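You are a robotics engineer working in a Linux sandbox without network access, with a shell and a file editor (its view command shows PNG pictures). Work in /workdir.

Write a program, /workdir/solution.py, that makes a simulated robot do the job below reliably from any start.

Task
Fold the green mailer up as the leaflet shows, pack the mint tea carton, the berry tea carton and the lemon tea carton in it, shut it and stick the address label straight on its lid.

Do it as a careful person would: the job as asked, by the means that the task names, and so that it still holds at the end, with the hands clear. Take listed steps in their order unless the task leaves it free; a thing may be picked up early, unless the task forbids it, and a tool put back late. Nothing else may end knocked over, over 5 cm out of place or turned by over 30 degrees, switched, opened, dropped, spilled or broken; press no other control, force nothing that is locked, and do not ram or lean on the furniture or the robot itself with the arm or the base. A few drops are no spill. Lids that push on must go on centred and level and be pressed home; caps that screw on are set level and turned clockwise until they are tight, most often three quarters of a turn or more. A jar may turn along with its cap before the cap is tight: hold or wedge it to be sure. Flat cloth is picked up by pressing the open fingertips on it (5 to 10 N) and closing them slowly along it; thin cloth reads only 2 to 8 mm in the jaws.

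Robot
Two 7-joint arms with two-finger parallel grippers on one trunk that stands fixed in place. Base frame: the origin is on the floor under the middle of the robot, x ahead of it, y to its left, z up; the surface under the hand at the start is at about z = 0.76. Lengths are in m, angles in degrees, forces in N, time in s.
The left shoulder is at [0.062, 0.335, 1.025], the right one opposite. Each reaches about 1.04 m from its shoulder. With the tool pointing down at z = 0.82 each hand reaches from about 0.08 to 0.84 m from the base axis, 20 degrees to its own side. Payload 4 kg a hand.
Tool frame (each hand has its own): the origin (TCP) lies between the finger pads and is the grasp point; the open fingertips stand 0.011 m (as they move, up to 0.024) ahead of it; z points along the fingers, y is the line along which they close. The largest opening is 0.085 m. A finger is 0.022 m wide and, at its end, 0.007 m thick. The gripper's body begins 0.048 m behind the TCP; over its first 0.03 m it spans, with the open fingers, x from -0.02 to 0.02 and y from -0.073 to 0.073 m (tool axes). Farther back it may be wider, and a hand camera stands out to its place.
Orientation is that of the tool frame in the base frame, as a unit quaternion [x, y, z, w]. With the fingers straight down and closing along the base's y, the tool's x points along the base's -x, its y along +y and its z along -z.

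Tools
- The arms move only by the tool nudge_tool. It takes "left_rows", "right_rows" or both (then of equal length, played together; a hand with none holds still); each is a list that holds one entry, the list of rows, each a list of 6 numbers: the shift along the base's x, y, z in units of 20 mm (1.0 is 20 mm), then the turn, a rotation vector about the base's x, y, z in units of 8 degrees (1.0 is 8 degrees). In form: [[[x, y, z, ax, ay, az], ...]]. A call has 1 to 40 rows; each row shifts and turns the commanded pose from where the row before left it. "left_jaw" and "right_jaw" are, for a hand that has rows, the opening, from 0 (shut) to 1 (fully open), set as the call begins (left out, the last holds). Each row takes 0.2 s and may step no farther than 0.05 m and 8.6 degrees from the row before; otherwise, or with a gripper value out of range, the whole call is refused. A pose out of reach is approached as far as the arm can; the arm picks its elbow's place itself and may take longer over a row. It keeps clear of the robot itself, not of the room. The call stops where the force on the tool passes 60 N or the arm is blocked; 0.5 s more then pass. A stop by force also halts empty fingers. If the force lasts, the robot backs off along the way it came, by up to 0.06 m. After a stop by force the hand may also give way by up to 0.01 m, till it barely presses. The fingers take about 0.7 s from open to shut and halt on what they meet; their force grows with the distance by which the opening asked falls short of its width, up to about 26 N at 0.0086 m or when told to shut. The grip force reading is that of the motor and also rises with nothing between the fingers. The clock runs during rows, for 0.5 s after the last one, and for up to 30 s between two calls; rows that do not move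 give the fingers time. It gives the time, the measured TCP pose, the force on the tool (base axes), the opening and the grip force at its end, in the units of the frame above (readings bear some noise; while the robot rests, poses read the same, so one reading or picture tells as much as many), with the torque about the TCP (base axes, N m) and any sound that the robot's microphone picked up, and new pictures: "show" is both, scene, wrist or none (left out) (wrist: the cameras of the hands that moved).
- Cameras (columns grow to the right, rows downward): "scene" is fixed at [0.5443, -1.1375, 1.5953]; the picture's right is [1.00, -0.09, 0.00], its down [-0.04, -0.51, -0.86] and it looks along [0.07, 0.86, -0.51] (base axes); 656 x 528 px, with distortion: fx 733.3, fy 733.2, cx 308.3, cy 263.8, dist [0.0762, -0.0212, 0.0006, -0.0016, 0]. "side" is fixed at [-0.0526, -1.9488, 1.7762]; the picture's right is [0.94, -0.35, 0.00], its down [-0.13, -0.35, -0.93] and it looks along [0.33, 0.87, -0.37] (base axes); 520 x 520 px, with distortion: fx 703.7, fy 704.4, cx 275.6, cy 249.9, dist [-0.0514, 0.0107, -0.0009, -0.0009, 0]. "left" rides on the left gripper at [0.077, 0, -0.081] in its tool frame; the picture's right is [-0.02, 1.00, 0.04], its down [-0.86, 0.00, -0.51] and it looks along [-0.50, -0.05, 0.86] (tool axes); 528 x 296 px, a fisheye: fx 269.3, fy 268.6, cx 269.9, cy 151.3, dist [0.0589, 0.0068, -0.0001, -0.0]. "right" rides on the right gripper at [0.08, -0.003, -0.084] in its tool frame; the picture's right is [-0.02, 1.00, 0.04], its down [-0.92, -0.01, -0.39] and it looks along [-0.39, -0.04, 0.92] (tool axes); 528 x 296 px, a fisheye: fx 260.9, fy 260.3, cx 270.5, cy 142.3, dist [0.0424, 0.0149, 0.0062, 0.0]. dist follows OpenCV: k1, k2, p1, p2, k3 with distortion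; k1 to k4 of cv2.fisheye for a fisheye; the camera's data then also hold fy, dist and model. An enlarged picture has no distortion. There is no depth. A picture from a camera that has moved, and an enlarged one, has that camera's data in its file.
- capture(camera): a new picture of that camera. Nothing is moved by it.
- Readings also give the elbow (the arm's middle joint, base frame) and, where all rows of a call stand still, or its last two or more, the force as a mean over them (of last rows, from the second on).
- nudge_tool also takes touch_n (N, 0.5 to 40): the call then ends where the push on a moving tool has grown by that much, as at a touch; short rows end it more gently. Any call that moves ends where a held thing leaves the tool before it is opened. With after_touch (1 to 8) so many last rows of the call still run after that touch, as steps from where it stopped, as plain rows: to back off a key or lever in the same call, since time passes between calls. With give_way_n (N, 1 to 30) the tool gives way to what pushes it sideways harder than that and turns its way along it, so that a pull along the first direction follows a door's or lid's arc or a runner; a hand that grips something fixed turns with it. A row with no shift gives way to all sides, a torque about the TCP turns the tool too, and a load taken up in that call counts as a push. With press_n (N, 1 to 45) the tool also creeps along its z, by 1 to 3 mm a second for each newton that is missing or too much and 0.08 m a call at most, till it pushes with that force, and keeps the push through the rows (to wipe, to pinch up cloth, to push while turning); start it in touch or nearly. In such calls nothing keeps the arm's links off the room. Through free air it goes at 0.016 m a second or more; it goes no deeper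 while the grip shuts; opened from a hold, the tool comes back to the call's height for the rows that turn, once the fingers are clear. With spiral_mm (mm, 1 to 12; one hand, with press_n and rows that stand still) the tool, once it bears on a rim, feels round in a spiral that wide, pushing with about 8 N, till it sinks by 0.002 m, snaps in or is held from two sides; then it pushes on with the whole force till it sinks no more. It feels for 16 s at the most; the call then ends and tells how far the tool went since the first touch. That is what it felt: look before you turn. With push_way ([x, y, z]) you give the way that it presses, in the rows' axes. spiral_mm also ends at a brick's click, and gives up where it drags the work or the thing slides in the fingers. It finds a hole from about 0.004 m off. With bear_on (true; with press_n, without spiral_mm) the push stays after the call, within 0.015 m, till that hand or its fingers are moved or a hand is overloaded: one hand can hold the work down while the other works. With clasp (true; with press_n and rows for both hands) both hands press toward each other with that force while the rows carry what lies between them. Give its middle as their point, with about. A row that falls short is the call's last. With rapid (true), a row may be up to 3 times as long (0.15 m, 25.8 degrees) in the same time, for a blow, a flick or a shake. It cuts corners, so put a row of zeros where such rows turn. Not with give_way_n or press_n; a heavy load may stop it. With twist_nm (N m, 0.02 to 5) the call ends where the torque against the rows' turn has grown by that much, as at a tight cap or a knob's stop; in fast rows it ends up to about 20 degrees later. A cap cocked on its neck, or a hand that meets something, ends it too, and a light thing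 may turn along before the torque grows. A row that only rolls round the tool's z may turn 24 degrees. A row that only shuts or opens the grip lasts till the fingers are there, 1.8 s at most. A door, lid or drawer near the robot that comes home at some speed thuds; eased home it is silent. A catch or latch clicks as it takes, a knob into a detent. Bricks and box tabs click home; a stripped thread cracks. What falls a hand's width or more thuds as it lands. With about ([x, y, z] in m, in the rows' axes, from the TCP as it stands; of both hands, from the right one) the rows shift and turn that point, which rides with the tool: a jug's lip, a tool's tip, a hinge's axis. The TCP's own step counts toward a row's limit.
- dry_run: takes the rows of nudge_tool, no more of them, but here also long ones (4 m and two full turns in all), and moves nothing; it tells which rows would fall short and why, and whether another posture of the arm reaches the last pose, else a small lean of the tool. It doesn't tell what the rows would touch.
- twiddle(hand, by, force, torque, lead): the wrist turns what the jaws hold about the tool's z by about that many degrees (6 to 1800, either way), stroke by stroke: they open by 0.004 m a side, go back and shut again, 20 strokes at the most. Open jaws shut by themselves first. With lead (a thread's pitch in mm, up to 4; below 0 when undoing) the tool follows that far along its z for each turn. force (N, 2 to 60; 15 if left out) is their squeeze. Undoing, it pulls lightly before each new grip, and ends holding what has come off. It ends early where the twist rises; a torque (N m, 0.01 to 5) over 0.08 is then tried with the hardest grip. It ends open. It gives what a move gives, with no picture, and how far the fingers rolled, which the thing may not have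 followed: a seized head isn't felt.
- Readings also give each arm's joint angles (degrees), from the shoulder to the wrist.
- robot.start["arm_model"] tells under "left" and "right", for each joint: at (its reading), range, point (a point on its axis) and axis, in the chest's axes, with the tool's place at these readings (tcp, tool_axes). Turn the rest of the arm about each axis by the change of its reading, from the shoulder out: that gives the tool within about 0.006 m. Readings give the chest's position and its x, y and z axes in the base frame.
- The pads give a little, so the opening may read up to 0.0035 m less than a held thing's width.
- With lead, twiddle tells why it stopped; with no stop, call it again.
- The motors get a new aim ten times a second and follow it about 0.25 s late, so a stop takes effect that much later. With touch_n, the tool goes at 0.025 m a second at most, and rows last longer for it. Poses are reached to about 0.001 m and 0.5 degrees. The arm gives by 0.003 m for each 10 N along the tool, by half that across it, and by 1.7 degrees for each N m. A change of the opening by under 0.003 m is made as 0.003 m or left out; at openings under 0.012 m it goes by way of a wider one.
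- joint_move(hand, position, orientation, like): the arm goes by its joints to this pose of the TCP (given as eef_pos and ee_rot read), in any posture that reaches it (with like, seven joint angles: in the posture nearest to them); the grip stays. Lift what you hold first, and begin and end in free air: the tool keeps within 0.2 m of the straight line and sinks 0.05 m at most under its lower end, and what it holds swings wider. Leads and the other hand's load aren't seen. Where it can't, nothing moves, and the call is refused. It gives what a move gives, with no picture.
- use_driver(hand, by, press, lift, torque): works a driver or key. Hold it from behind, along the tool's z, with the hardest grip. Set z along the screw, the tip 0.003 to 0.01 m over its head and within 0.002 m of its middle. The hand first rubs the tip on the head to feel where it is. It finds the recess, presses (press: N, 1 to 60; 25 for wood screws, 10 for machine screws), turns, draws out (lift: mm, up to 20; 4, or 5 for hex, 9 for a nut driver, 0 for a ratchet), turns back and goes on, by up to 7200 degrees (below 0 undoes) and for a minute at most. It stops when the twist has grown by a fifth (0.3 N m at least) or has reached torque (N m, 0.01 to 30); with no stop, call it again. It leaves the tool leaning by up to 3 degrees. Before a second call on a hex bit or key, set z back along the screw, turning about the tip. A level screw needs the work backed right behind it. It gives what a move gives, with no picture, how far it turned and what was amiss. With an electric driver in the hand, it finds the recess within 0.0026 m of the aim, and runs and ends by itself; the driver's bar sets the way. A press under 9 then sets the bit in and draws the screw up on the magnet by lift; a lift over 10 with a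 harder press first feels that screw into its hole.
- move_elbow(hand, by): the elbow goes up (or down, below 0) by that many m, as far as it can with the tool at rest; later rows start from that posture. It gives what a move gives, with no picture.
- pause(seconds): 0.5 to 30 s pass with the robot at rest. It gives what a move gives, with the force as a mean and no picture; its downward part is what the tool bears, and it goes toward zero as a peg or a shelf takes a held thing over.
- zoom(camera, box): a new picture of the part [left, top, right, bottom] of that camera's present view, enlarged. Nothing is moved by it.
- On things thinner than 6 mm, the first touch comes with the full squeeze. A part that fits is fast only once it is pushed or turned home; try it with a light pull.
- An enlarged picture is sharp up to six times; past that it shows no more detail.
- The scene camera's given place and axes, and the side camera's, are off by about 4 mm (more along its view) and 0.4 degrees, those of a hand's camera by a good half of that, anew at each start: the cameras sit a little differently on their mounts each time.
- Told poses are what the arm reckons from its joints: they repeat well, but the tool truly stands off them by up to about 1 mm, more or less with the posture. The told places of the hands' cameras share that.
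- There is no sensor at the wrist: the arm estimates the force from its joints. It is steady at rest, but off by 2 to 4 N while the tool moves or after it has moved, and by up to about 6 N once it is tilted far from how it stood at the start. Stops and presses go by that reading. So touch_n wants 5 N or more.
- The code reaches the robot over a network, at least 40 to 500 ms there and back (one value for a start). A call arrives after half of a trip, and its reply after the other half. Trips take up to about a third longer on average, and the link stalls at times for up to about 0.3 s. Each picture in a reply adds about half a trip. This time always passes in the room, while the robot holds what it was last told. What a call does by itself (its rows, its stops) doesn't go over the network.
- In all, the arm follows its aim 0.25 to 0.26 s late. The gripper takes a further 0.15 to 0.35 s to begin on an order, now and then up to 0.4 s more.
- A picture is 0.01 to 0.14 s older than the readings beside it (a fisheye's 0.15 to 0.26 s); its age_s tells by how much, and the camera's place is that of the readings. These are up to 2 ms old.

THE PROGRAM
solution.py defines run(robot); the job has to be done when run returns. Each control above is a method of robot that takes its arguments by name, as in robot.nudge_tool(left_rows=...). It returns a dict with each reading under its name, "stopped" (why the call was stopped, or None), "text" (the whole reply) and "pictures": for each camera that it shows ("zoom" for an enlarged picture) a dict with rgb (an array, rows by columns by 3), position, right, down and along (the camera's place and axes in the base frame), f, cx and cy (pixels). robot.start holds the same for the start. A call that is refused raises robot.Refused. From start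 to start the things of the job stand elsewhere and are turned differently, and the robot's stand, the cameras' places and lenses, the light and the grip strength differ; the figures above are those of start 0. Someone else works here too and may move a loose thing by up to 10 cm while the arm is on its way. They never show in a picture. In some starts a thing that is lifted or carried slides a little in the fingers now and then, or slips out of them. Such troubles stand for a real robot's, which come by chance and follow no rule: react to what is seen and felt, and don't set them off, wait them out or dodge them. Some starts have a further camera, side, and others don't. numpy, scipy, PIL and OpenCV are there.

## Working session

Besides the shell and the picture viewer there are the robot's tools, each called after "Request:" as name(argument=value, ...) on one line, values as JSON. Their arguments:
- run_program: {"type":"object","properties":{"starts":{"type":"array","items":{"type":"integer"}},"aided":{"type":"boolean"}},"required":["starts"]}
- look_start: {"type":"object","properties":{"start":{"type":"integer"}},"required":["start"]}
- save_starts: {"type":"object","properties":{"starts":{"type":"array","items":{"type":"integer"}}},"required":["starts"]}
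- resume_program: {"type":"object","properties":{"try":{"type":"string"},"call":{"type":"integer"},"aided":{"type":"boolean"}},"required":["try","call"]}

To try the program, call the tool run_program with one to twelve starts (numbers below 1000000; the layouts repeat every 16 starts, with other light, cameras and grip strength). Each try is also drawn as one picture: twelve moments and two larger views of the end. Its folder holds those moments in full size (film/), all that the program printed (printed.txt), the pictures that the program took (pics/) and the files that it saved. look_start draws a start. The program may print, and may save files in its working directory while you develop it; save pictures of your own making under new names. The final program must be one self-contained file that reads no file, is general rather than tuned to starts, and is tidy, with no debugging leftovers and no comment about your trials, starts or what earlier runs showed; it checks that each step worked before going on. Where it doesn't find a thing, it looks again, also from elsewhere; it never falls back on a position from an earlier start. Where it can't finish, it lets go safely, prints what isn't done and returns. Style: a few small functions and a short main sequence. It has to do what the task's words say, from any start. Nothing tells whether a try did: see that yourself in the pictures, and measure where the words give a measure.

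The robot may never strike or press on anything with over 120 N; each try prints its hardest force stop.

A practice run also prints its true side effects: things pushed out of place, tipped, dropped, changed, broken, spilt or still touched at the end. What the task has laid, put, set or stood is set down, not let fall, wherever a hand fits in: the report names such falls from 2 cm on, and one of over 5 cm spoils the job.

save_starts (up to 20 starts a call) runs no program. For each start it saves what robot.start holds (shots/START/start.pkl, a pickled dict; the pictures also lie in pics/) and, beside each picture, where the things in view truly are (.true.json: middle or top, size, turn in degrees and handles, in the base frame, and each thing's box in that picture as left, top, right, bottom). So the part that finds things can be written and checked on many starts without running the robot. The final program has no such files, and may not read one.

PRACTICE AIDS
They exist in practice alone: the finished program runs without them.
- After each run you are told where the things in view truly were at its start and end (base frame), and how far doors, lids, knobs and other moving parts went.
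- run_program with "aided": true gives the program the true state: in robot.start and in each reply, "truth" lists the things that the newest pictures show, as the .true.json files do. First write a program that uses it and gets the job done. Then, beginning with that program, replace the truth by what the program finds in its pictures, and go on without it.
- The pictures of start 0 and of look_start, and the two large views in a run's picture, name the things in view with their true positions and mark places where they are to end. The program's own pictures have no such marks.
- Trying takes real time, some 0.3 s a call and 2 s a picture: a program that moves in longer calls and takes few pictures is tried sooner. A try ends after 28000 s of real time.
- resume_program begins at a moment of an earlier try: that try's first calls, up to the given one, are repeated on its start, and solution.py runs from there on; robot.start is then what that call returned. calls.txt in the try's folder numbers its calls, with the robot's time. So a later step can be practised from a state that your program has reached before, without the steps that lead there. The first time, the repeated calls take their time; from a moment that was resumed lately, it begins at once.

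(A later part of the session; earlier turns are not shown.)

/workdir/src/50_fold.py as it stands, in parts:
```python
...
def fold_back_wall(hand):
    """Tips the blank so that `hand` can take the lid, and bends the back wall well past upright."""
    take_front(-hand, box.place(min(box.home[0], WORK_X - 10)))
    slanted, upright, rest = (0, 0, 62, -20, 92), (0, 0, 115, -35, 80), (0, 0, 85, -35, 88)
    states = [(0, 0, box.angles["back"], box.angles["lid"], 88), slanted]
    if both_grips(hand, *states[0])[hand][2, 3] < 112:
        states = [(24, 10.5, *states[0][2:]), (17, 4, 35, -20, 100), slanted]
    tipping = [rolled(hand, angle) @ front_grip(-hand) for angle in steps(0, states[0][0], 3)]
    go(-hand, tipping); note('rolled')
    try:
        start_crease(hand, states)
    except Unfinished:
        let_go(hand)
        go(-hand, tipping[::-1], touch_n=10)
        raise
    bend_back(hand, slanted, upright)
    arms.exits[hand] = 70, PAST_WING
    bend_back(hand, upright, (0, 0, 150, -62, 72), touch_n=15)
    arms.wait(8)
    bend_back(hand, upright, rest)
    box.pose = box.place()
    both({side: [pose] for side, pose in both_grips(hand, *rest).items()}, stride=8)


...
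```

Request:
run_program(starts=[70006,70001,70002,70005,70009,70010,70012,70015])

```text
start 70006: the program ran to its end; ended at 225 s after 85 calls; force stops 0; side effects: none; picture: runs/097_start70006/film.png
truly, at the start (base frame, m): green mailer middle [0.579, -0.112, 0.765], turned -135.0 degrees; mint tea carton middle [0.566, 0.239, 0.779], turned 5.0 degrees; green mailer inside top [0.582, -0.115, 0.766], turned -135.0 degrees; berry tea carton middle [0.557, 0.324, 0.779], turned -170.0 degrees; lemon tea carton middle [0.589, 0.159, 0.779], turned -149.0 degrees; address label middle [0.543, -0.449, 0.838], turned -77.0 degrees; tea carton board middle [0.578, 0.234, 0.767], turned 7.0 degrees; green mailer right front ear middle [0.441, -0.129, 0.765], turned to -0.0 degrees (shut 90.0, open 0.0); green mailer right wall top middle [0.467, -0.226, 0.765], turned to 0.0 degrees (shut 90.0, open 0.0); green mailer right outer wall middle [0.493, -0.199, 0.765], turned to -0.0 degrees (shut 90.0, open 0.0); green mailer right inner wall middle [0.441, -0.252, 0.765], turned to 0.0 degrees (shut 90.0, open 0.0); green mailer left front ear middle [0.594, 0.027, 0.765], turned to -0.0 degrees (shut 90.0, open 0.0); green mailer front wall middle [0.517, -0.05, 0.765], turned to 0.0 degrees (shut 90.0, open 0.0); green mailer right back ear middle [0.565, -0.25, 0.765], turned to 0.0 degrees (shut 90.0, open 0.0); green mailer back wall middle [0.642, -0.174, 0.765], turned to -0.0 degrees (shut 90.0, open 0.0); water jug middle [0.783, 0.45, 0.868], turned 123.0 degrees
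truly, at the end (base frame, m): green mailer middle [0.522, -0.126, 0.765], turned -90.0 degrees; mint tea carton middle [0.56, 0.244, 0.779], turned 1.0 degrees; green mailer inside top [0.526, -0.126, 0.766], turned -90.0 degrees; berry tea carton middle [0.556, 0.329, 0.779], turned -173.0 degrees; lemon tea carton middle [0.579, 0.163, 0.779], turned -152.0 degrees; address label middle [0.543, -0.449, 0.838], turned -77.0 degrees; green mailer left lid wing middle [0.631, -0.024, 0.868], turned to 1.2 degrees (shut 90.0, open 0.0); green mailer right lid wing middle [0.631, -0.228, 0.868], turned to 0.2 degrees (shut 90.0, open 0.0); green mailer left front ear middle [0.465, -0.017, 0.797], turned to -0.2 degrees (shut 90.0, open 0.0); green mailer right front ear middle [0.464, -0.235, 0.797], turned to -0.4 degrees (shut 90.0, open 0.0); green mailer left back ear middle [0.586, -0.017, 0.796], turned to -0.9 degrees (shut 90.0, open 0.0); green mailer right back ear middle [0.586, -0.235, 0.796], turned to -0.9 degrees (shut 90.0, open 0.0); green mailer left inner wall middle [0.522, 0.071, 0.766], turned to 1.2 degrees (shut 90.0, open 0.0); green mailer right wall top middle [0.522, -0.286, 0.765], turned to 0.1 degrees (shut 90.0, open 0.0); green mailer left wall top middle [0.522, 0.034, 0.765], turned to 1.1 degrees (shut 90.0, open 0.0); green mailer right inner wall middle [0.522, -0.322, 0.765], turned to 0.0 degrees (shut 90.0, open 0.0)
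truly, parts that move: green mailer right front ear turns from 90 (shut) to 0 (open) degrees: -0 at the start, -14.5 to -0 on the way, -0.4 at the end; green mailer right wall top turns from 90 (shut) to 0 (open) degrees: 0 at the start, 0 to 0.1 on the way, 0.1 at the end; green mailer right outer wall turns from 90 (shut) to 0 (open) degrees: -0 at the start, -0 to -0 on the way, 0 at the end; green mailer right inner wall turns from 90 (shut) to 0 (open) degrees: 0 at the start, 0 to 0 on the way, 0 at the end; green mailer left front ear turns from 90 (shut) to 0 (open) degrees: -0 at the start, -14.5 to 0.1 on the way, -0.2 at the end; green mailer front wall turns from 90 (shut) to 0 (open) degrees: 0 at the start, 0 to 142 on the way, 84.1 at the end; green mailer right back ear turns from 90 (shut) to 0 (open) degrees: 0 at the start, -6 to 0 on the way, -0.9 at the end; green mailer back wall turns from 90 (shut) to 0 (open) degrees: -0 at the start, -0.5 to 137.8 on the way, 73 at the end

start 70001: the program ran to its end; ended at 190 s after 69 calls; force stops 0; side effects: none; picture: runs/097_start70001/film.png
truly, at the start (base frame, m): green mailer middle [0.479, -0.114, 0.761], turned -84.0 degrees; mint tea carton middle [0.442, 0.25, 0.775], turned 92.0 degrees; green mailer inside top [0.483, -0.113, 0.763], turned -84.0 degrees; berry tea carton middle [0.613, 0.233, 0.775], turned -106.0 degrees; lemon tea carton middle [0.518, 0.243, 0.775], turned 93.0 degrees; address label middle [0.4, -0.415, 0.835], turned -115.0 degrees; tea carton board middle [0.529, 0.239, 0.764], turned 94.0 degrees; green mailer left inner wall middle [0.46, 0.082, 0.761], turned to 0.0 degrees (shut 90.0, open 0.0); green mailer left wall top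 middle [0.463, 0.045, 0.761], turned to 0.0 degrees (shut 90.0, open 0.0); green mailer left outer wall middle [0.467, 0.008, 0.761], turned to -0.0 degrees (shut 90.0, open 0.0); green mailer left back ear middle [0.554, 0.003, 0.761], turned to 0.0 degrees (shut 90.0, open 0.0); milk jug middle [0.748, 0.2, 0.81], turned 153.0 degrees; green mailer left lid wing middle [0.642, 0.005, 0.761], turned to 0.0 degrees (shut 90.0, open 0.0); green mailer left front ear middle [0.382, -0.014, 0.761], turned to -0.0 degrees (shut 90.0, open 0.0); green mailer front wall middle [0.391, -0.122, 0.761], turned to 0.0 degrees (shut 90.0, open 0.0); green mailer right front ear middle [0.403, -0.23, 0.761], turned to -0.0 degrees (shut 90.0, open 0.0)
truly, at the end (base frame, m): green mailer middle [0.519, -0.073, 0.761], turned -90.0 degrees; mint tea carton middle [0.442, 0.25, 0.775], turned 92.0 degrees; green mailer inside top [0.523, -0.073, 0.763], turned -90.0 degrees; berry tea carton middle [0.613, 0.233, 0.775], turned -106.0 degrees; lemon tea carton middle [0.518, 0.243, 0.775], turned 93.0 degrees; address label middle [0.4, -0.415, 0.835], turned -115.0 degrees; green mailer left lid wing middle [0.632, 0.029, 0.863], turned to 1.3 degrees (shut 90.0, open 0.0); green mailer right lid wing middle [0.633, -0.175, 0.862], turned to -1.4 degrees (shut 90.0, open 0.0); green mailer left front ear middle [0.462, 0.036, 0.794], turned to -0.1 degrees (shut 90.0, open 0.0); green mailer right front ear middle [0.462, -0.182, 0.794], turned to -0.3 degrees (shut 90.0, open 0.0); green mailer right back ear middle [0.584, -0.182, 0.792], turned to -1.1 degrees (shut 90.0, open 0.0); green mailer left back ear middle [0.585, 0.036, 0.792], turned to -1.1 degrees (shut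 90.0, open 0.0); green mailer left inner wall middle [0.52, 0.124, 0.763], turned to 1.2 degrees (shut 90.0, open 0.0); green mailer right wall top middle [0.519, -0.233, 0.761], turned to 0.1 degrees (shut 90.0, open 0.0); green mailer left wall top middle [0.52, 0.087, 0.761], turned to 1.1 degrees (shut 90.0, open 0.0); green mailer right inner wall middle [0.519, -0.269, 0.761], turned to -0.0 degrees (shut 90.0, open 0.0)
truly, parts that move: green mailer left inner wall turns from 90 (shut) to 0 (open) degrees: 0 at the start, 0 to 3.5 on the way, 1.2 at the end; green mailer left wall top turns from 90 (shut) to 0 (open) degrees: 0 at the start, 0 to 4.2 on the way, 1.1 at the end; green mailer left outer wall turns from 90 (shut) to 0 (open) degrees: -0 at the start, -0 to 2.5 on the way, 0 at the end; green mailer left back ear turns from 90 (shut) to 0 (open) degrees: 0 at the start, -1.1 to 0 on the way, -1.1 at the end; green mailer left lid wing turns from 90 (shut) to 0 (open) degrees: 0 at the start, 0 to 1.3 on the way, 1.3 at the end; green mailer left front ear turns from 90 (shut) to 0 (open) degrees: -0 at the start, -14 to -0 on the way, -0.1 at the end; green mailer front wall turns from 90 (shut) to 0 (open) degrees: 0 at the start, 0 to 141.8 on the way, 83.9 at the end; green mailer right front ear turns from 90 (shut) to 0 (open) degrees: -0 at the start, -14 to -0 on the way, -0.3 at the end

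start 70002: the program ran to its end; ended at 208 s after 71 calls; force stops 0; side effects: none; picture: runs/097_start70002/film.png
truly, at the start (base frame, m): green mailer middle [0.609, 0.132, 0.761], turned -104.0 degrees; mint tea carton middle [0.607, 0.449, 0.776], turned 102.0 degrees; green mailer inside top [0.613, 0.131, 0.763], turned -104.0 degrees; berry tea carton middle [0.689, 0.449, 0.776], turned 100.0 degrees; lemon tea carton middle [0.524, 0.421, 0.776], turned -74.0 degrees; address label middle [0.565, -0.19, 0.835], turned -93.0 degrees; tea carton board middle [0.601, 0.439, 0.764], turned 103.0 degrees; green mailer left front ear middle [0.552, 0.258, 0.761], turned to -0.0 degrees (shut 90.0, open 0.0); green mailer right front ear middle [0.498, 0.048, 0.761], turned to -0.0 degrees (shut 90.0, open 0.0); green mailer left inner wall middle [0.658, 0.322, 0.761], turned to 0.0 degrees (shut 90.0, open 0.0); green mailer left wall top middle [0.649, 0.286, 0.761], turned to 0.0 degrees (shut 90.0, open 0.0); green mailer right inner wall middle [0.56, -0.059, 0.761], turned to 0.0 degrees (shut 90.0, open 0.0); green mailer left outer wall middle [0.639, 0.25, 0.761], turned to -0.0 degrees (shut 90.0, open 0.0); green mailer right wall top middle [0.569, -0.023, 0.761], turned to 0.0 degrees (shut 90.0, open 0.0); green mailer right outer wall middle [0.579, 0.013, 0.761], turned to -0.0 degrees (shut 90.0, open 0.0); green mailer front wall middle [0.524, 0.153, 0.761], turned to 0.0 degrees (shut 90.0, open 0.0)
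truly, at the end (base frame, m): green mailer middle [0.52, 0.109, 0.761], turned -90.0 degrees; mint tea carton middle [0.607, 0.449, 0.776], turned 102.0 degrees; green mailer inside top [0.524, 0.109, 0.763], turned -90.0 degrees; berry tea carton middle [0.689, 0.449, 0.776], turned 100.0 degrees; lemon tea carton middle [0.524, 0.421, 0.776], turned -74.0 degrees; address label middle [0.565, -0.19, 0.835], turned -93.0 degrees; green mailer left lid wing middle [0.629, 0.211, 0.865], turned to 1.2 degrees (shut 90.0, open 0.0); green mailer right lid wing middle [0.629, 0.007, 0.864], turned to -1.5 degrees (shut 90.0, open 0.0); green mailer left front ear middle [0.461, 0.218, 0.793], turned to -4.9 degrees (shut 90.0, open 0.0); green mailer right front ear middle [0.46, 0.001, 0.793], turned to -4.5 degrees (shut 90.0, open 0.0); green mailer left back ear middle [0.584, 0.218, 0.792], turned to -1.0 degrees (shut 90.0, open 0.0); green mailer right back ear middle [0.583, 0.0, 0.792], turned to -1.0 degrees (shut 90.0, open 0.0); green mailer left inner wall middle [0.52, 0.306, 0.763], turned to 1.2 degrees (shut 90.0, open 0.0); green mailer left wall top middle [0.52, 0.269, 0.762], turned to 1.1 degrees (shut 90.0, open 0.0); green mailer right wall top middle [0.519, -0.051, 0.761], turned to 0.0 degrees (shut 90.0, open 0.0); green mailer right inner wall middle [0.519, -0.087, 0.762], turned to -0.0 degrees (shut 90.0, open 0.0)
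truly, parts that move: green mailer left front ear turns from 90 (shut) to 0 (open) degrees: -0 at the start, -16.5 to -0 on the way, -4.9 at the end; green mailer right front ear turns from 90 (shut) to 0 (open) degrees: -0 at the start, -16.5 to -0 on the way, -4.5 at the end; green mailer left inner wall turns from 90 (shut) to 0 (open) degrees: 0 at the start, 0 to 1.2 on the way, 1.2 at the end; green mailer left wall top turns from 90 (shut) to 0 (open) degrees: 0 at the start, 0 to 2.3 on the way, 1.1 at the end; green mailer right inner wall turns from 90 (shut) to 0 (open) degrees: 0 at the start, 0 to 0 on the way, -0 at the end; green mailer left outer wall turns from 90 (shut) to 0 (open) degrees: -0 at the start, -0 to 4.5 on the way, 0.2 at the end; green mailer right wall top turns from 90 (shut) to 0 (open) degrees: 0 at the start, 0 to 0 on the way, 0 at the end; green mailer right outer wall turns from 90 (shut) to 0 (open) degrees: -0 at the start, -0 to -0 on the way, 0 at the end

start 70005: the program ran to its end; ended at 221 s after 78 calls; force stops 0; side effects: none; picture: runs/097_start70005/film.png
truly, at the start (base frame, m): green mailer middle [0.551, 0.019, 0.77], turned -120.0 degrees; mint tea carton middle [0.57, 0.39, 0.784], turned 27.0 degrees; green mailer inside top [0.555, 0.017, 0.771], turned -120.0 degrees; berry tea carton middle [0.658, 0.421, 0.784], turned -57.0 degrees; lemon tea carton middle [0.492, 0.357, 0.784], turned -70.0 degrees; address label middle [0.539, -0.262, 0.843], turned -123.0 degrees; green mailer right outer wall middle [0.49, -0.086, 0.77], turned to -0.0 degrees (shut 90.0, open 0.0); green mailer right front ear middle [0.422, -0.031, 0.77], turned to -0.0 degrees (shut 90.0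, open 0.0); green mailer right wall top middle [0.471, -0.119, 0.77], turned to 0.0 degrees (shut 90.0, open 0.0); green mailer right inner wall middle [0.452, -0.15, 0.77], turned to 0.0 degrees (shut 90.0, open 0.0); green mailer right back ear middle [0.571, -0.118, 0.77], turned to 0.0 degrees (shut 90.0, open 0.0); green mailer front wall middle [0.476, 0.064, 0.77], turned to 0.0 degrees (shut 90.0, open 0.0); tea carton board middle [0.57, 0.39, 0.772], turned -67.0 degrees; green mailer left front ear middle [0.531, 0.157, 0.77], turned to -0.0 degrees (shut 90.0, open 0.0); green mailer back wall middle [0.627, -0.025, 0.77], turned to -0.0 degrees (shut 90.0, open 0.0); green mailer right lid wing middle [0.65, -0.157, 0.77], turned to 0.0 degrees (shut 90.0, open 0.0)
truly, at the end (base frame, m): green mailer middle [0.52, 0.041, 0.77], turned -90.0 degrees; mint tea carton middle [0.57, 0.39, 0.784], turned 27.0 degrees; green mailer inside top [0.524, 0.041, 0.771], turned -90.0 degrees; berry tea carton middle [0.658, 0.421, 0.784], turned -57.0 degrees; lemon tea carton middle [0.492, 0.357, 0.784], turned -70.0 degrees; address label middle [0.539, -0.262, 0.843], turned -123.0 degrees; green mailer right lid wing middle [0.632, -0.062, 0.871], turned to -0.3 degrees (shut 90.0, open 0.0); green mailer left lid wing middle [0.633, 0.143, 0.871], turned to 1.3 degrees (shut 90.0, open 0.0); green mailer left front ear middle [0.461, 0.151, 0.802], turned to -7.1 degrees (shut 90.0, open 0.0); green mailer right front ear middle [0.459, -0.067, 0.802], turned to -7.1 degrees (shut 90.0, open 0.0); green mailer right back ear middle [0.584, -0.068, 0.8], turned to -1.3 degrees (shut 90.0, open 0.0); green mailer left back ear middle [0.586, 0.15, 0.8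], turned to -1.3 degrees (shut 90.0, open 0.0); green mailer left inner wall middle [0.522, 0.238, 0.771], turned to 1.2 degrees (shut 90.0, open 0.0); green mailer left wall top middle [0.522, 0.201, 0.77], turned to 1.2 degrees (shut 90.0, open 0.0); green mailer right wall top middle [0.519, -0.118, 0.77], turned to 0.0 degrees (shut 90.0, open 0.0); green mailer right inner wall middle [0.519, -0.155, 0.77], turned to -0.0 degrees (shut 90.0, open 0.0)
truly, parts that move: green mailer right outer wall turns from 90 (shut) to 0 (open) degrees: -0 at the start, -0 to -0 on the way, 0 at the end; green mailer right front ear turns from 90 (shut) to 0 (open) degrees: -0 at the start, -19.6 to -0 on the way, -7.1 at the end; green mailer right wall top turns from 90 (shut) to 0 (open) degrees: 0 at the start, 0 to 0 on the way, 0 at the end; green mailer right inner wall turns from 90 (shut) to 0 (open) degrees: 0 at the start, 0 to 0 on the way, -0 at the end; green mailer right back ear turns from 90 (shut) to 0 (open) degrees: 0 at the start, -4 to 0 on the way, -1.3 at the end; green mailer front wall turns from 90 (shut) to 0 (open) degrees: 0 at the start, 0 to 143.6 on the way, 85 at the end; green mailer left front ear turns from 90 (shut) to 0 (open) degrees: -0 at the start, -19.6 to -0 on the way, -7.1 at the end; green mailer back wall turns from 90 (shut) to 0 (open) degrees: -0 at the start, -0 to 136.2 on the way, 71.2 at the end

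start 70009: the program ran to its end; ended at 287 s after 113 calls; force stops 0; side effects: none; picture: runs/097_start70009/film.png
truly, at the start (base frame, m): green mailer middle [0.594, 0.012, 0.754], turned 30.0 degrees; mint tea carton middle [0.478, 0.366, 0.768], turned 85.0 degrees; green mailer inside top [0.592, 0.015, 0.755], turned 30.0 degrees; berry tea carton middle [0.545, 0.351, 0.768], turned 82.0 degrees; lemon tea carton middle [0.643, 0.338, 0.768], turned -81.0 degrees; address label middle [0.528, -0.276, 0.828], turned -93.0 degrees; tea carton board middle [0.561, 0.352, 0.756], turned -99.0 degrees; green mailer tuck flap middle [0.464, 0.234, 0.754], turned to 0.0 degrees (shut 90.0, open 0.0); green mailer right lid wing middle [0.594, 0.214, 0.754], turned to 0.0 degrees (shut 90.0, open 0.0); green mailer left inner wall middle [0.424, -0.087, 0.754], turned to 0.0 degrees (shut 90.0, open 0.0); green mailer left wall top middle [0.456, -0.069, 0.754], turned to 0.0 degrees (shut 90.0, open 0.0); green mailer lid middle [0.506, 0.163, 0.754], turned to -0.0 degrees (shut 90.0, open 0.0); green mailer left back ear middle [0.456, 0.032, 0.754], turned to 0.0 degrees (shut 90.0, open 0.0); green mailer left outer wall middle [0.488, -0.05, 0.754], turned to -0.0 degrees (shut 90.0, open 0.0); green mailer left lid wing middle [0.418, 0.111, 0.754], turned to 0.0 degrees (shut 90.0, open 0.0); green mailer left front ear middle [0.544, -0.118, 0.754], turned to -0.0 degrees (shut 90.0, open 0.0)
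truly, at the end (base frame, m): green mailer middle [0.521, 0.041, 0.754], turned -90.0 degrees; mint tea carton middle [0.478, 0.366, 0.768], turned 85.0 degrees; green mailer inside top [0.525, 0.041, 0.755], turned -90.0 degrees; berry tea carton middle [0.545, 0.351, 0.768], turned 82.0 degrees; lemon tea carton middle [0.643, 0.338, 0.768], turned -81.0 degrees; address label middle [0.528, -0.276, 0.828], turned -93.0 degrees; green mailer left lid wing middle [0.631, 0.143, 0.857], turned to 1.3 degrees (shut 90.0, open 0.0); green mailer right lid wing middle [0.632, -0.062, 0.856], turned to -0.8 degrees (shut 90.0, open 0.0); green mailer left front ear middle [0.463, 0.15, 0.786], turned to -0.3 degrees (shut 90.0, open 0.0); green mailer right front ear middle [0.463, -0.068, 0.786], turned to -0.5 degrees (shut 90.0, open 0.0); green mailer left back ear middle [0.585, 0.149, 0.785], turned to -1.1 degrees (shut 90.0, open 0.0); green mailer right back ear middle [0.585, -0.068, 0.785], turned to -1.1 degrees (shut 90.0, open 0.0); green mailer left inner wall middle [0.521, 0.237, 0.756], turned to 1.2 degrees (shut 90.0, open 0.0); green mailer left wall top middle [0.521, 0.201, 0.754], turned to 1.1 degrees (shut 90.0, open 0.0); green mailer right wall top middle [0.52, -0.119, 0.754], turned to 0.0 degrees (shut 90.0, open 0.0); green mailer right inner wall middle [0.52, -0.156, 0.754], turned to 0.0 degrees (shut 90.0, open 0.0)
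truly, parts that move: green mailer tuck flap turns from 90 (shut) to 0 (open) degrees: 0 at the start, 0 to 0 on the way, 0 at the end; green mailer right lid wing turns from 90 (shut) to 0 (open) degrees: 0 at the start, -0.8 to 0.8 on the way, -0.8 at the end; green mailer left inner wall turns from 90 (shut) to 0 (open) degrees: 0 at the start, 0 to 3.3 on the way, 1.2 at the end; green mailer left wall top turns from 90 (shut) to 0 (open) degrees: 0 at the start, 0 to 4.2 on the way, 1.1 at the end; green mailer lid turns from 90 (shut) to 0 (open) degrees: -0 at the start, -48.1 to 2.8 on the way, -26.4 at the end; green mailer left back ear turns from 90 (shut) to 0 (open) degrees: 0 at the start, -1.1 to 0.1 on the way, -1.1 at the end; green mailer left outer wall turns from 90 (shut) to 0 (open) degrees: -0 at the start, -0 to 2.5 on the way, 0.1 at the end; green mailer left lid wing turns from 90 (shut) to 0 (open) degrees: 0 at the start, 0 to 1.3 on the way, 1.3 at the end

start 70010: the program ran to its end; ended at 197 s after 69 calls; force stops 0; side effects: none; picture: runs/097_start70010/film.png
truly, at the start (base frame, m): green mailer middle [0.587, 0.014, 0.768], turned -81.0 degrees; mint tea carton middle [0.671, 0.247, 0.783], turned 115.0 degrees; green mailer inside top [0.591, 0.014, 0.77], turned -81.0 degrees; berry tea carton middle [0.798, 0.324, 0.783], turned 140.0 degrees; lemon tea carton middle [0.727, 0.303, 0.783], turned 131.0 degrees; address label middle [0.564, -0.339, 0.842], turned -125.0 degrees; green mailer left inner wall middle [0.554, 0.208, 0.768], turned to 0.0 degrees (shut 90.0, open 0.0); green mailer left wall top middle [0.561, 0.171, 0.768], turned to 0.0 degrees (shut 90.0, open 0.0); green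 mailer right front ear middle [0.519, -0.108, 0.768], turned to -0.0 degrees (shut 90.0, open 0.0); green mailer left front ear middle [0.484, 0.107, 0.768], turned to -0.0 degrees (shut 90.0, open 0.0); green mailer left outer wall middle [0.567, 0.135, 0.768], turned to -0.0 degrees (shut 90.0, open 0.0); green mailer front wall middle [0.5, -0.001, 0.768], turned to 0.0 degrees (shut 90.0, open 0.0); green mailer right outer wall middle [0.607, -0.107, 0.768], turned to -0.0 degrees (shut 90.0, open 0.0); green mailer right wall top middle [0.613, -0.144, 0.768], turned to 0.0 degrees (shut 90.0, open 0.0); green mailer left back ear middle [0.654, 0.135, 0.768], turned to 0.0 degrees (shut 90.0, open 0.0); green mailer right inner wall middle [0.619, -0.18, 0.768], turned to 0.0 degrees (shut 90.0, open 0.0)
truly, at the end (base frame, m): green mailer middle [0.521, -0.001, 0.768], turned -90.0 degrees; mint tea carton middle [0.671, 0.247, 0.783], turned 115.0 degrees; green mailer inside top [0.525, -0.001, 0.77], turned -90.0 degrees; berry tea carton middle [0.798, 0.324, 0.783], turned 140.0 degrees; lemon tea carton middle [0.727, 0.303, 0.783], turned 131.0 degrees; address label middle [0.564, -0.339, 0.842], turned -125.0 degrees; green mailer left lid wing middle [0.631, 0.101, 0.871], turned to 1.2 degrees (shut 90.0, open 0.0); green mailer right lid wing middle [0.632, -0.103, 0.871], turned to -1.4 degrees (shut 90.0, open 0.0); green mailer right front ear middle [0.463, -0.11, 0.8], turned to -3.3 degrees (shut 90.0, open 0.0); green mailer left front ear middle [0.462, 0.108, 0.8], turned to -2.9 degrees (shut 90.0, open 0.0); green mailer left back ear middle [0.586, 0.108, 0.799], turned to -1.1 degrees (shut 90.0, open 0.0); green mailer right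 back ear middle [0.586, -0.11, 0.799], turned to -1.1 degrees (shut 90.0, open 0.0); green mailer left inner wall middle [0.521, 0.196, 0.77], turned to 1.1 degrees (shut 90.0, open 0.0); green mailer left wall top middle [0.521, 0.159, 0.768], turned to 1.1 degrees (shut 90.0, open 0.0); green mailer right wall top middle [0.521, -0.161, 0.769], turned to 0.0 degrees (shut 90.0, open 0.0); green mailer right inner wall middle [0.521, -0.197, 0.769], turned to -0.0 degrees (shut 90.0, open 0.0)
truly, parts that move: green mailer left inner wall turns from 90 (shut) to 0 (open) degrees: 0 at the start, 0 to 1.1 on the way, 1.1 at the end; green mailer left wall top turns from 90 (shut) to 0 (open) degrees: 0 at the start, 0 to 4.8 on the way, 1.1 at the end; green mailer right front ear turns from 90 (shut) to 0 (open) degrees: -0 at the start, -15.8 to -0 on the way, -3.3 at the end; green mailer left front ear turns from 90 (shut) to 0 (open) degrees: -0 at the start, -15.8 to -0 on the way, -2.9 at the end; green mailer left outer wall turns from 90 (shut) to 0 (open) degrees: -0 at the start, -0 to 2.7 on the way, 0 at the end; green mailer front wall turns from 90 (shut) to 0 (open) degrees: 0 at the start, 0 to 142.3 on the way, 84.2 at the end; green mailer right outer wall turns from 90 (shut) to 0 (open) degrees: -0 at the start, -0 to -0 on the way, 0 at the end; green mailer right wall top turns from 90 (shut) to 0 (open) degrees: 0 at the start, 0 to 0 on the way, 0 at the end

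start 70012: the program ran to its end; ended at 204 s after 71 calls; force stops 0; side effects: none; picture: runs/097_start70012/film.png
truly, at the start (base frame, m): green mailer middle [0.532, 0.079, 0.766], turned -49.0 degrees; mint tea carton middle [0.399, 0.383, 0.78], turned 102.0 degrees; green mailer inside top [0.535, 0.082, 0.767], turned -49.0 degrees; berry tea carton middle [0.469, 0.389, 0.78], turned -82.0 degrees; lemon tea carton middle [0.561, 0.438, 0.78], turned 117.0 degrees; address label middle [0.487, -0.322, 0.84], turned -101.0 degrees; green mailer front wall middle [0.465, 0.022, 0.766], turned to 0.0 degrees (shut 90.0, open 0.0); green mailer left front ear middle [0.395, 0.105, 0.766], turned to -0.0 degrees (shut 90.0, open 0.0); green mailer right front ear middle [0.537, -0.06, 0.766], turned to -0.0 degrees (shut 90.0, open 0.0); green mailer left outer wall middle [0.452, 0.172, 0.766], turned to -0.0 degrees (shut 90.0, open 0.0); green mailer left wall top middle [0.428, 0.201, 0.766], turned to 0.0 degrees (shut 90.0, open 0.0); green mailer left inner wall middle [0.404, 0.228, 0.766], turned to 0.0 degrees (shut 90.0, open 0.0); green mailer right outer wall middle [0.612, -0.014, 0.766], turned to -0.0 degrees (shut 90.0, open 0.0); tea carton board middle [0.486, 0.413, 0.768], turned -64.0 degrees; green mailer back wall middle [0.599, 0.137, 0.766], turned to -0.0 degrees (shut 90.0, open 0.0); green mailer right wall top middle [0.636, -0.042, 0.766], turned to 0.0 degrees (shut 90.0, open 0.0)
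truly, at the end (base frame, m): green mailer middle [0.521, 0.001, 0.766], turned -90.0 degrees; mint tea carton middle [0.399, 0.383, 0.78], turned 102.0 degrees; green mailer inside top [0.525, 0.001, 0.767], turned -90.0 degrees; berry tea carton middle [0.469, 0.389, 0.78], turned -82.0 degrees; lemon tea carton middle [0.561, 0.438, 0.78], turned 117.0 degrees; address label middle [0.487, -0.322, 0.84], turned -101.0 degrees; green mailer left lid wing middle [0.632, 0.103, 0.868], turned to 1.3 degrees (shut 90.0, open 0.0); green mailer right lid wing middle [0.632, -0.101, 0.868], turned to -0.4 degrees (shut 90.0, open 0.0); green mailer right front ear middle [0.462, -0.108, 0.798], turned to -4.7 degrees (shut 90.0, open 0.0); green mailer left front ear middle [0.462, 0.109, 0.798], turned to -4.9 degrees (shut 90.0, open 0.0); green mailer left back ear middle [0.585, 0.11, 0.797], turned to -1.1 degrees (shut 90.0, open 0.0); green mailer right back ear middle [0.586, -0.108, 0.797], turned to -1.1 degrees (shut 90.0, open 0.0); green mailer left inner wall middle [0.521, 0.197, 0.768], turned to 1.2 degrees (shut 90.0, open 0.0); green mailer left wall top middle [0.521, 0.16, 0.766], turned to 1.1 degrees (shut 90.0, open 0.0); green mailer right wall top middle [0.521, -0.159, 0.766], turned to 0.0 degrees (shut 90.0, open 0.0); green mailer right inner wall middle [0.521, -0.196, 0.766], turned to 0.0 degrees (shut 90.0, open 0.0)
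truly, parts that move: green mailer front wall turns from 90 (shut) to 0 (open) degrees: 0 at the start, 0 to 142.6 on the way, 84.3 at the end; green mailer left front ear turns from 90 (shut) to 0 (open) degrees: -0 at the start, -16.8 to -0 on the way, -4.9 at the end; green mailer right front ear turns from 90 (shut) to 0 (open) degrees: -0 at the start, -16.8 to -0 on the way, -4.7 at the end; green mailer left outer wall turns from 90 (shut) to 0 (open) degrees: -0 at the start, -0 to 4.7 on the way, 0.4 at the end; green mailer left wall top turns from 90 (shut) to 0 (open) degrees: 0 at the start, 0 to 2.3 on the way, 1.1 at the end; green mailer left inner wall turns from 90 (shut) to 0 (open) degrees: 0 at the start, 0 to 1.2 on the way, 1.2 at the end; green mailer right outer wall turns from 90 (shut) to 0 (open) degrees: -0 at the start, -0 to -0 on the way, 0 at the end; green mailer back wall turns from 90 (shut) to 0 (open) degrees: -0 at the start, -0 to 136.7 on the way, 72.1 at the end

start 70015: the program ran to its end; ended at 212 s after 78 calls; force stops 0; side effects: none; picture: runs/097_start70015/film.png
truly, at the start (base frame, m): green mailer middle [0.549, 0.053, 0.762], turned -131.0 degrees; mint tea carton middle [0.605, 0.314, 0.777], turned 72.0 degrees; green mailer inside top [0.552, 0.051, 0.764], turned -131.0 degrees; berry tea carton middle [0.517, 0.301, 0.777], turned -119.0 degrees; lemon tea carton middle [0.678, 0.322, 0.777], turned 71.0 degrees; address label middle [0.449, -0.286, 0.836], turned -108.0 degrees; green mailer left front ear middle [0.555, 0.192, 0.762], turned to -0.0 degrees (shut 90.0, open 0.0); tea carton board middle [0.593, 0.317, 0.765], turned -87.0 degrees; green mailer front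 wall middle [0.483, 0.111, 0.762], turned to 0.0 degrees (shut 90.0, open 0.0); green mailer right wall top middle [0.444, -0.067, 0.762], turned to 0.0 degrees (shut 90.0, open 0.0); green mailer right inner wall middle [0.419, -0.095, 0.762], turned to 0.0 degrees (shut 90.0, open 0.0); green mailer right outer wall middle [0.468, -0.039, 0.762], turned to -0.0 degrees (shut 90.0, open 0.0); green mailer left outer wall middle [0.629, 0.146, 0.762], turned to -0.0 degrees (shut 90.0, open 0.0); green mailer right back ear middle [0.542, -0.086, 0.762], turned to 0.0 degrees (shut 90.0, open 0.0); green mailer left wall top middle [0.654, 0.174, 0.762], turned to 0.0 degrees (shut 90.0, open 0.0); green mailer left inner wall middle [0.678, 0.201, 0.762], turned to 0.0 degrees (shut 90.0, open 0.0)
truly, at the end (base frame, m): green mailer middle [0.521, 0.004, 0.762], turned -90.0 degrees; mint tea carton middle [0.605, 0.314, 0.777], turned 72.0 degrees; green mailer inside top [0.525, 0.004, 0.764], turned -90.0 degrees; berry tea carton middle [0.517, 0.301, 0.777], turned -119.0 degrees; lemon tea carton middle [0.678, 0.322, 0.777], turned 71.0 degrees; address label middle [0.449, -0.286, 0.836], turned -108.0 degrees; green mailer right lid wing middle [0.633, -0.099, 0.864], turned to -1.4 degrees (shut 90.0, open 0.0); green mailer left lid wing middle [0.632, 0.106, 0.865], turned to 1.3 degrees (shut 90.0, open 0.0); green mailer right front ear middle [0.462, -0.105, 0.795], turned to -4.8 degrees (shut 90.0, open 0.0); green mailer left front ear middle [0.462, 0.113, 0.795], turned to -4.8 degrees (shut 90.0, open 0.0); green mailer right back ear middle [0.585, -0.105, 0.793], turned to -1.1 degrees (shut 90.0, open 0.0); green mailer left back ear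 middle [0.586, 0.113, 0.793], turned to -1.1 degrees (shut 90.0, open 0.0); green mailer left inner wall middle [0.522, 0.201, 0.764], turned to 1.2 degrees (shut 90.0, open 0.0); green mailer left wall top middle [0.522, 0.164, 0.763], turned to 1.1 degrees (shut 90.0, open 0.0); green mailer right wall top middle [0.521, -0.156, 0.762], turned to 0.0 degrees (shut 90.0, open 0.0); green mailer right inner wall middle [0.521, -0.193, 0.762], turned to -0.0 degrees (shut 90.0, open 0.0)
truly, parts that move: green mailer left front ear turns from 90 (shut) to 0 (open) degrees: -0 at the start, -16.8 to -0 on the way, -4.8 at the end; green mailer front wall turns from 90 (shut) to 0 (open) degrees: 0 at the start, 0 to 142.6 on the way, 84.4 at the end; green mailer right wall top turns from 90 (shut) to 0 (open) degrees: 0 at the start, 0 to 0 on the way, 0 at the end; green mailer right inner wall turns from 90 (shut) to 0 (open) degrees: 0 at the start, 0 to 0 on the way, -0 at the end; green mailer right outer wall turns from 90 (shut) to 0 (open) degrees: -0 at the start, -0 to -0 on the way, 0 at the end; green mailer left outer wall turns from 90 (shut) to 0 (open) degrees: -0 at the start, -0 to 4.5 on the way, 0.3 at the end; green mailer right back ear turns from 90 (shut) to 0 (open) degrees: 0 at the start, -4.6 to 0 on the way, -1.1 at the end; green mailer left wall top turns from 90 (shut) to 0 (open) degrees: 0 at the start, 0 to 2 on the way, 1.1 at the end
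```

```bash
cd /workdir; ls runs | tail -10; for d in runs/097_*; do echo $d; grep -E "bent|TROUBLE" $d/log.txt | head -2 | cut -c1-90; tail -4 $d/log.txt | grep "see mailer" | head -1 | cut -c1-110; done
```

```text
095_start70006
096_start70006
097_start70001
097_start70002
097_start70005
097_start70006
097_start70009
097_start70010
097_start70012
097_start70015
runs/097_start70001
#54 bent [ 9.6 -6.7  8.5] [-11.1   8.4   6.8] 3.3 r F(7,10,8) e(5,6,3) w3.3   
#55 bent [ 4.9 -8.9  5. ] [-5.8  6.4  6.3] 3.3 r F(9,5,5) e(-1,-2,-2) w3.3   
#68 [6] see mailer q=0.90 [519.7 -72.1 759.8 -90.8]  F=84 B=71 lid=-27 | 
runs/097_start70002
#56 bent [12.1 -2.9  4.9] [-8.8  9.7  1. ] 3.1 r F(3,12,5) e(4,8,4) w3.1   
#57 bent [ 8.6 -3.2  3.1] [-1.5  7.5 -0.9] 3.1 r F(3,9,3) e(-2,-3,-1) w3.1   
#70 [6] see mailer q=0.82 [519.9 109.  759.5 -90.2]  F=85 B=75 lid=-29 | 
runs/097_start70005
#63 bent [15.8 -2.   3.7] [-11.7   2.6   1. ] 2.9 r F(2,16,4) e(4,8,5) w2.9   
#64 bent [ 9.2 -1.3 -0.7] [-5.3  2.8 -1.1] 2.9 r F(1,9,-1) e(-2,-4,-4) w3.2   
#77 [7] see mailer q=0.80 [521.   41.6 767.8 -90.4]  F=86 B=74 lid=-31 | 
runs/097_start70006
#71 bent [  6.7 -10.4   3.8] [-11.9   7.1   3.6] 2.7 r F(10,7,4) e(5,6,3) w3.2   
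#72 bent [  4.3 -10.2   2.5] [-6.7  5.7  2.2] 3.2 r F(10,4,2) e(-0,-3,-2) w3.6   
#84 [9] see mailer q=0.92 [ 521.7 -125.8  762.9  -90.4]  F=84 B=74 lid=-28 | 
runs/097_start70009
#98 bent [10.5 -0.6 -3.1] [-11.8   5.7   5.5] 3.2 r F(1,10,-3) e(4,7,4) w3.2   
#99 bent [ 5.  -2.8 -2.6] [-6.1  4.5  1.2] 3.2 r F(3,5,-3) e(-1,-4,-2) w3.6   
#112 [14] see mailer q=0.92 [519.1  39.9 751.8 -90.2]  F=84 B=73 lid=-27 | 
runs/097_start70010
#55 bent [ 7.9 -5.3  3.2] [-9.   4.1  3.1] 3.2 r F(5,8,3) e(6,7,5) w3.2   
#56 bent [ 4.3 -5.7  0.4] [-4.2  6.   0.8] 3.2 r F(6,4,0) e(-2,-4,-3) w3.8   
#68 [6] see mailer q=0.80 [520.4  -0.5 766.7 -90. ]  F=85 B=75 lid=-31 | 
runs/097_start70012
#57 bent [15.3 -6.6  4.8] [-11.5   2.    2.4] 3.2 r F(7,15,5) e(6,9,5) w3.2   
#58 bent [ 9.8 -6.6 -0.7] [-4.4  3.8  1.2] 3.2 r F(7,10,-1) e(-2,-4,-3) w4.6   
#70 [6] see mailer q=0.87 [521.1   1.1 764.5 -90. ]  F=85 B=73 lid=-29 | 
runs/097_start70015
#64 bent [11.7 -3.4  2.2] [-11.    6.9   1.8] 2.7 r F(3,12,2) e(5,8,4) w3.2   
#65 bent [ 7.7 -6.4  0.5] [-4.7  9.   0. ] 3.2 r F(6,8,0) e(-2,-4,-2) w4.4   
#77 [7] see mailer q=0.83 [521.4   5.5 760.8 -90.3]  F=84 B=72 lid=-26 | 
```

```bash
cd /workdir; for d in runs/083_*; do awk '/bent/{f=1} f&&/see mailer/{print; exit}' $d/log.txt | grep -o "F=.*lid=[-0-9]*"; done | tr '\n' ';'; echo
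sed -i 's/^    bend_back(hand, slanted, upright)$/    bend_back(hand, slanted, upright, loaded=True)/' src/50_fold.py
python3 strip.py solution.py && python3 -m py_compile solution.py && diff sol090.py solution.py; grep -n "note(\|log(\|seen(\|snap(\|open(" solution.py; md5sum solution.py; cp solution.py sol098.py; rm -rf src098; cp -r src src098
```

```text
F=85 B=73 lid=-28;F=85 B=74 lid=-29;F=84 B=72 lid=-26;F=84 B=74 lid=-29;F=85 B=73 lid=-26;F=85 B=75 lid=-30;F=84 B=74 lid=-27;F=85 B=74 lid=-29;F=85 B=47 lid=-14;F=85 B=75 lid=-29;F=83 B=73 lid=-28;F=85 B=72 lid=-27;
1369 lines
873a874,882
> def start_crease(hand, states):
>     """Takes the lid and bends the back wall part way; goes back if the front wall works loose in the other hand."""
>     take(hand, both_grips(hand, *states[0])[hand], 70, [(0, 0, -70)])
>     bend_back(hand, *states)
>     if arms.force(-hand)[2] > 16 or not 1 < arms.opening(-hand) < 6.5:
>         bend_back(hand, *states[::-1])
>         raise Unfinished("the front wall slid in the fingers")
> 
> 
877,879c886,889
<     states = [(0, 0, box.angles["back"], box.angles["lid"], 88)]
<     if both_grips(hand, *states[0])[hand][2, 3] < 80:
<         states = [(24, 10.5, *states[0][2:]), (17, 4, 35, -20, 100)]
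---
>     slanted, upright, rest = (0, 0, 62, -20, 92), (0, 0, 115, -35, 80), (0, 0, 85, -35, 88)
>     states = [(0, 0, box.angles["back"], box.angles["lid"], 88), slanted]
>     if both_grips(hand, *states[0])[hand][2, 3] < 112:
>         states = [(24, 10.5, *states[0][2:]), (17, 4, 35, -20, 100), slanted]
883c893
<         take(hand, both_grips(hand, *states[0])[hand], 70, [(0, 0, -70)])
---
>         start_crease(hand, states)
888,889c898
<     upright, rest = (0, 0, 115, -35, 80), (0, 0, 85, -35, 88)
<     bend_back(hand, *states, (0, 0, 62, -20, 92), upright)
---
>     bend_back(hand, slanted, upright, loaded=True)
1005c1014
<     fold(fold_back_wall, RIGHT, {"back": 72, "lid": -25})
---
>     fold(fold_back_wall, RIGHT, {"front": 78, "back": 72, "lid": -25})
95c3b7b6a5a7e99f1ec2ef9880c22f9a  solution.py
```

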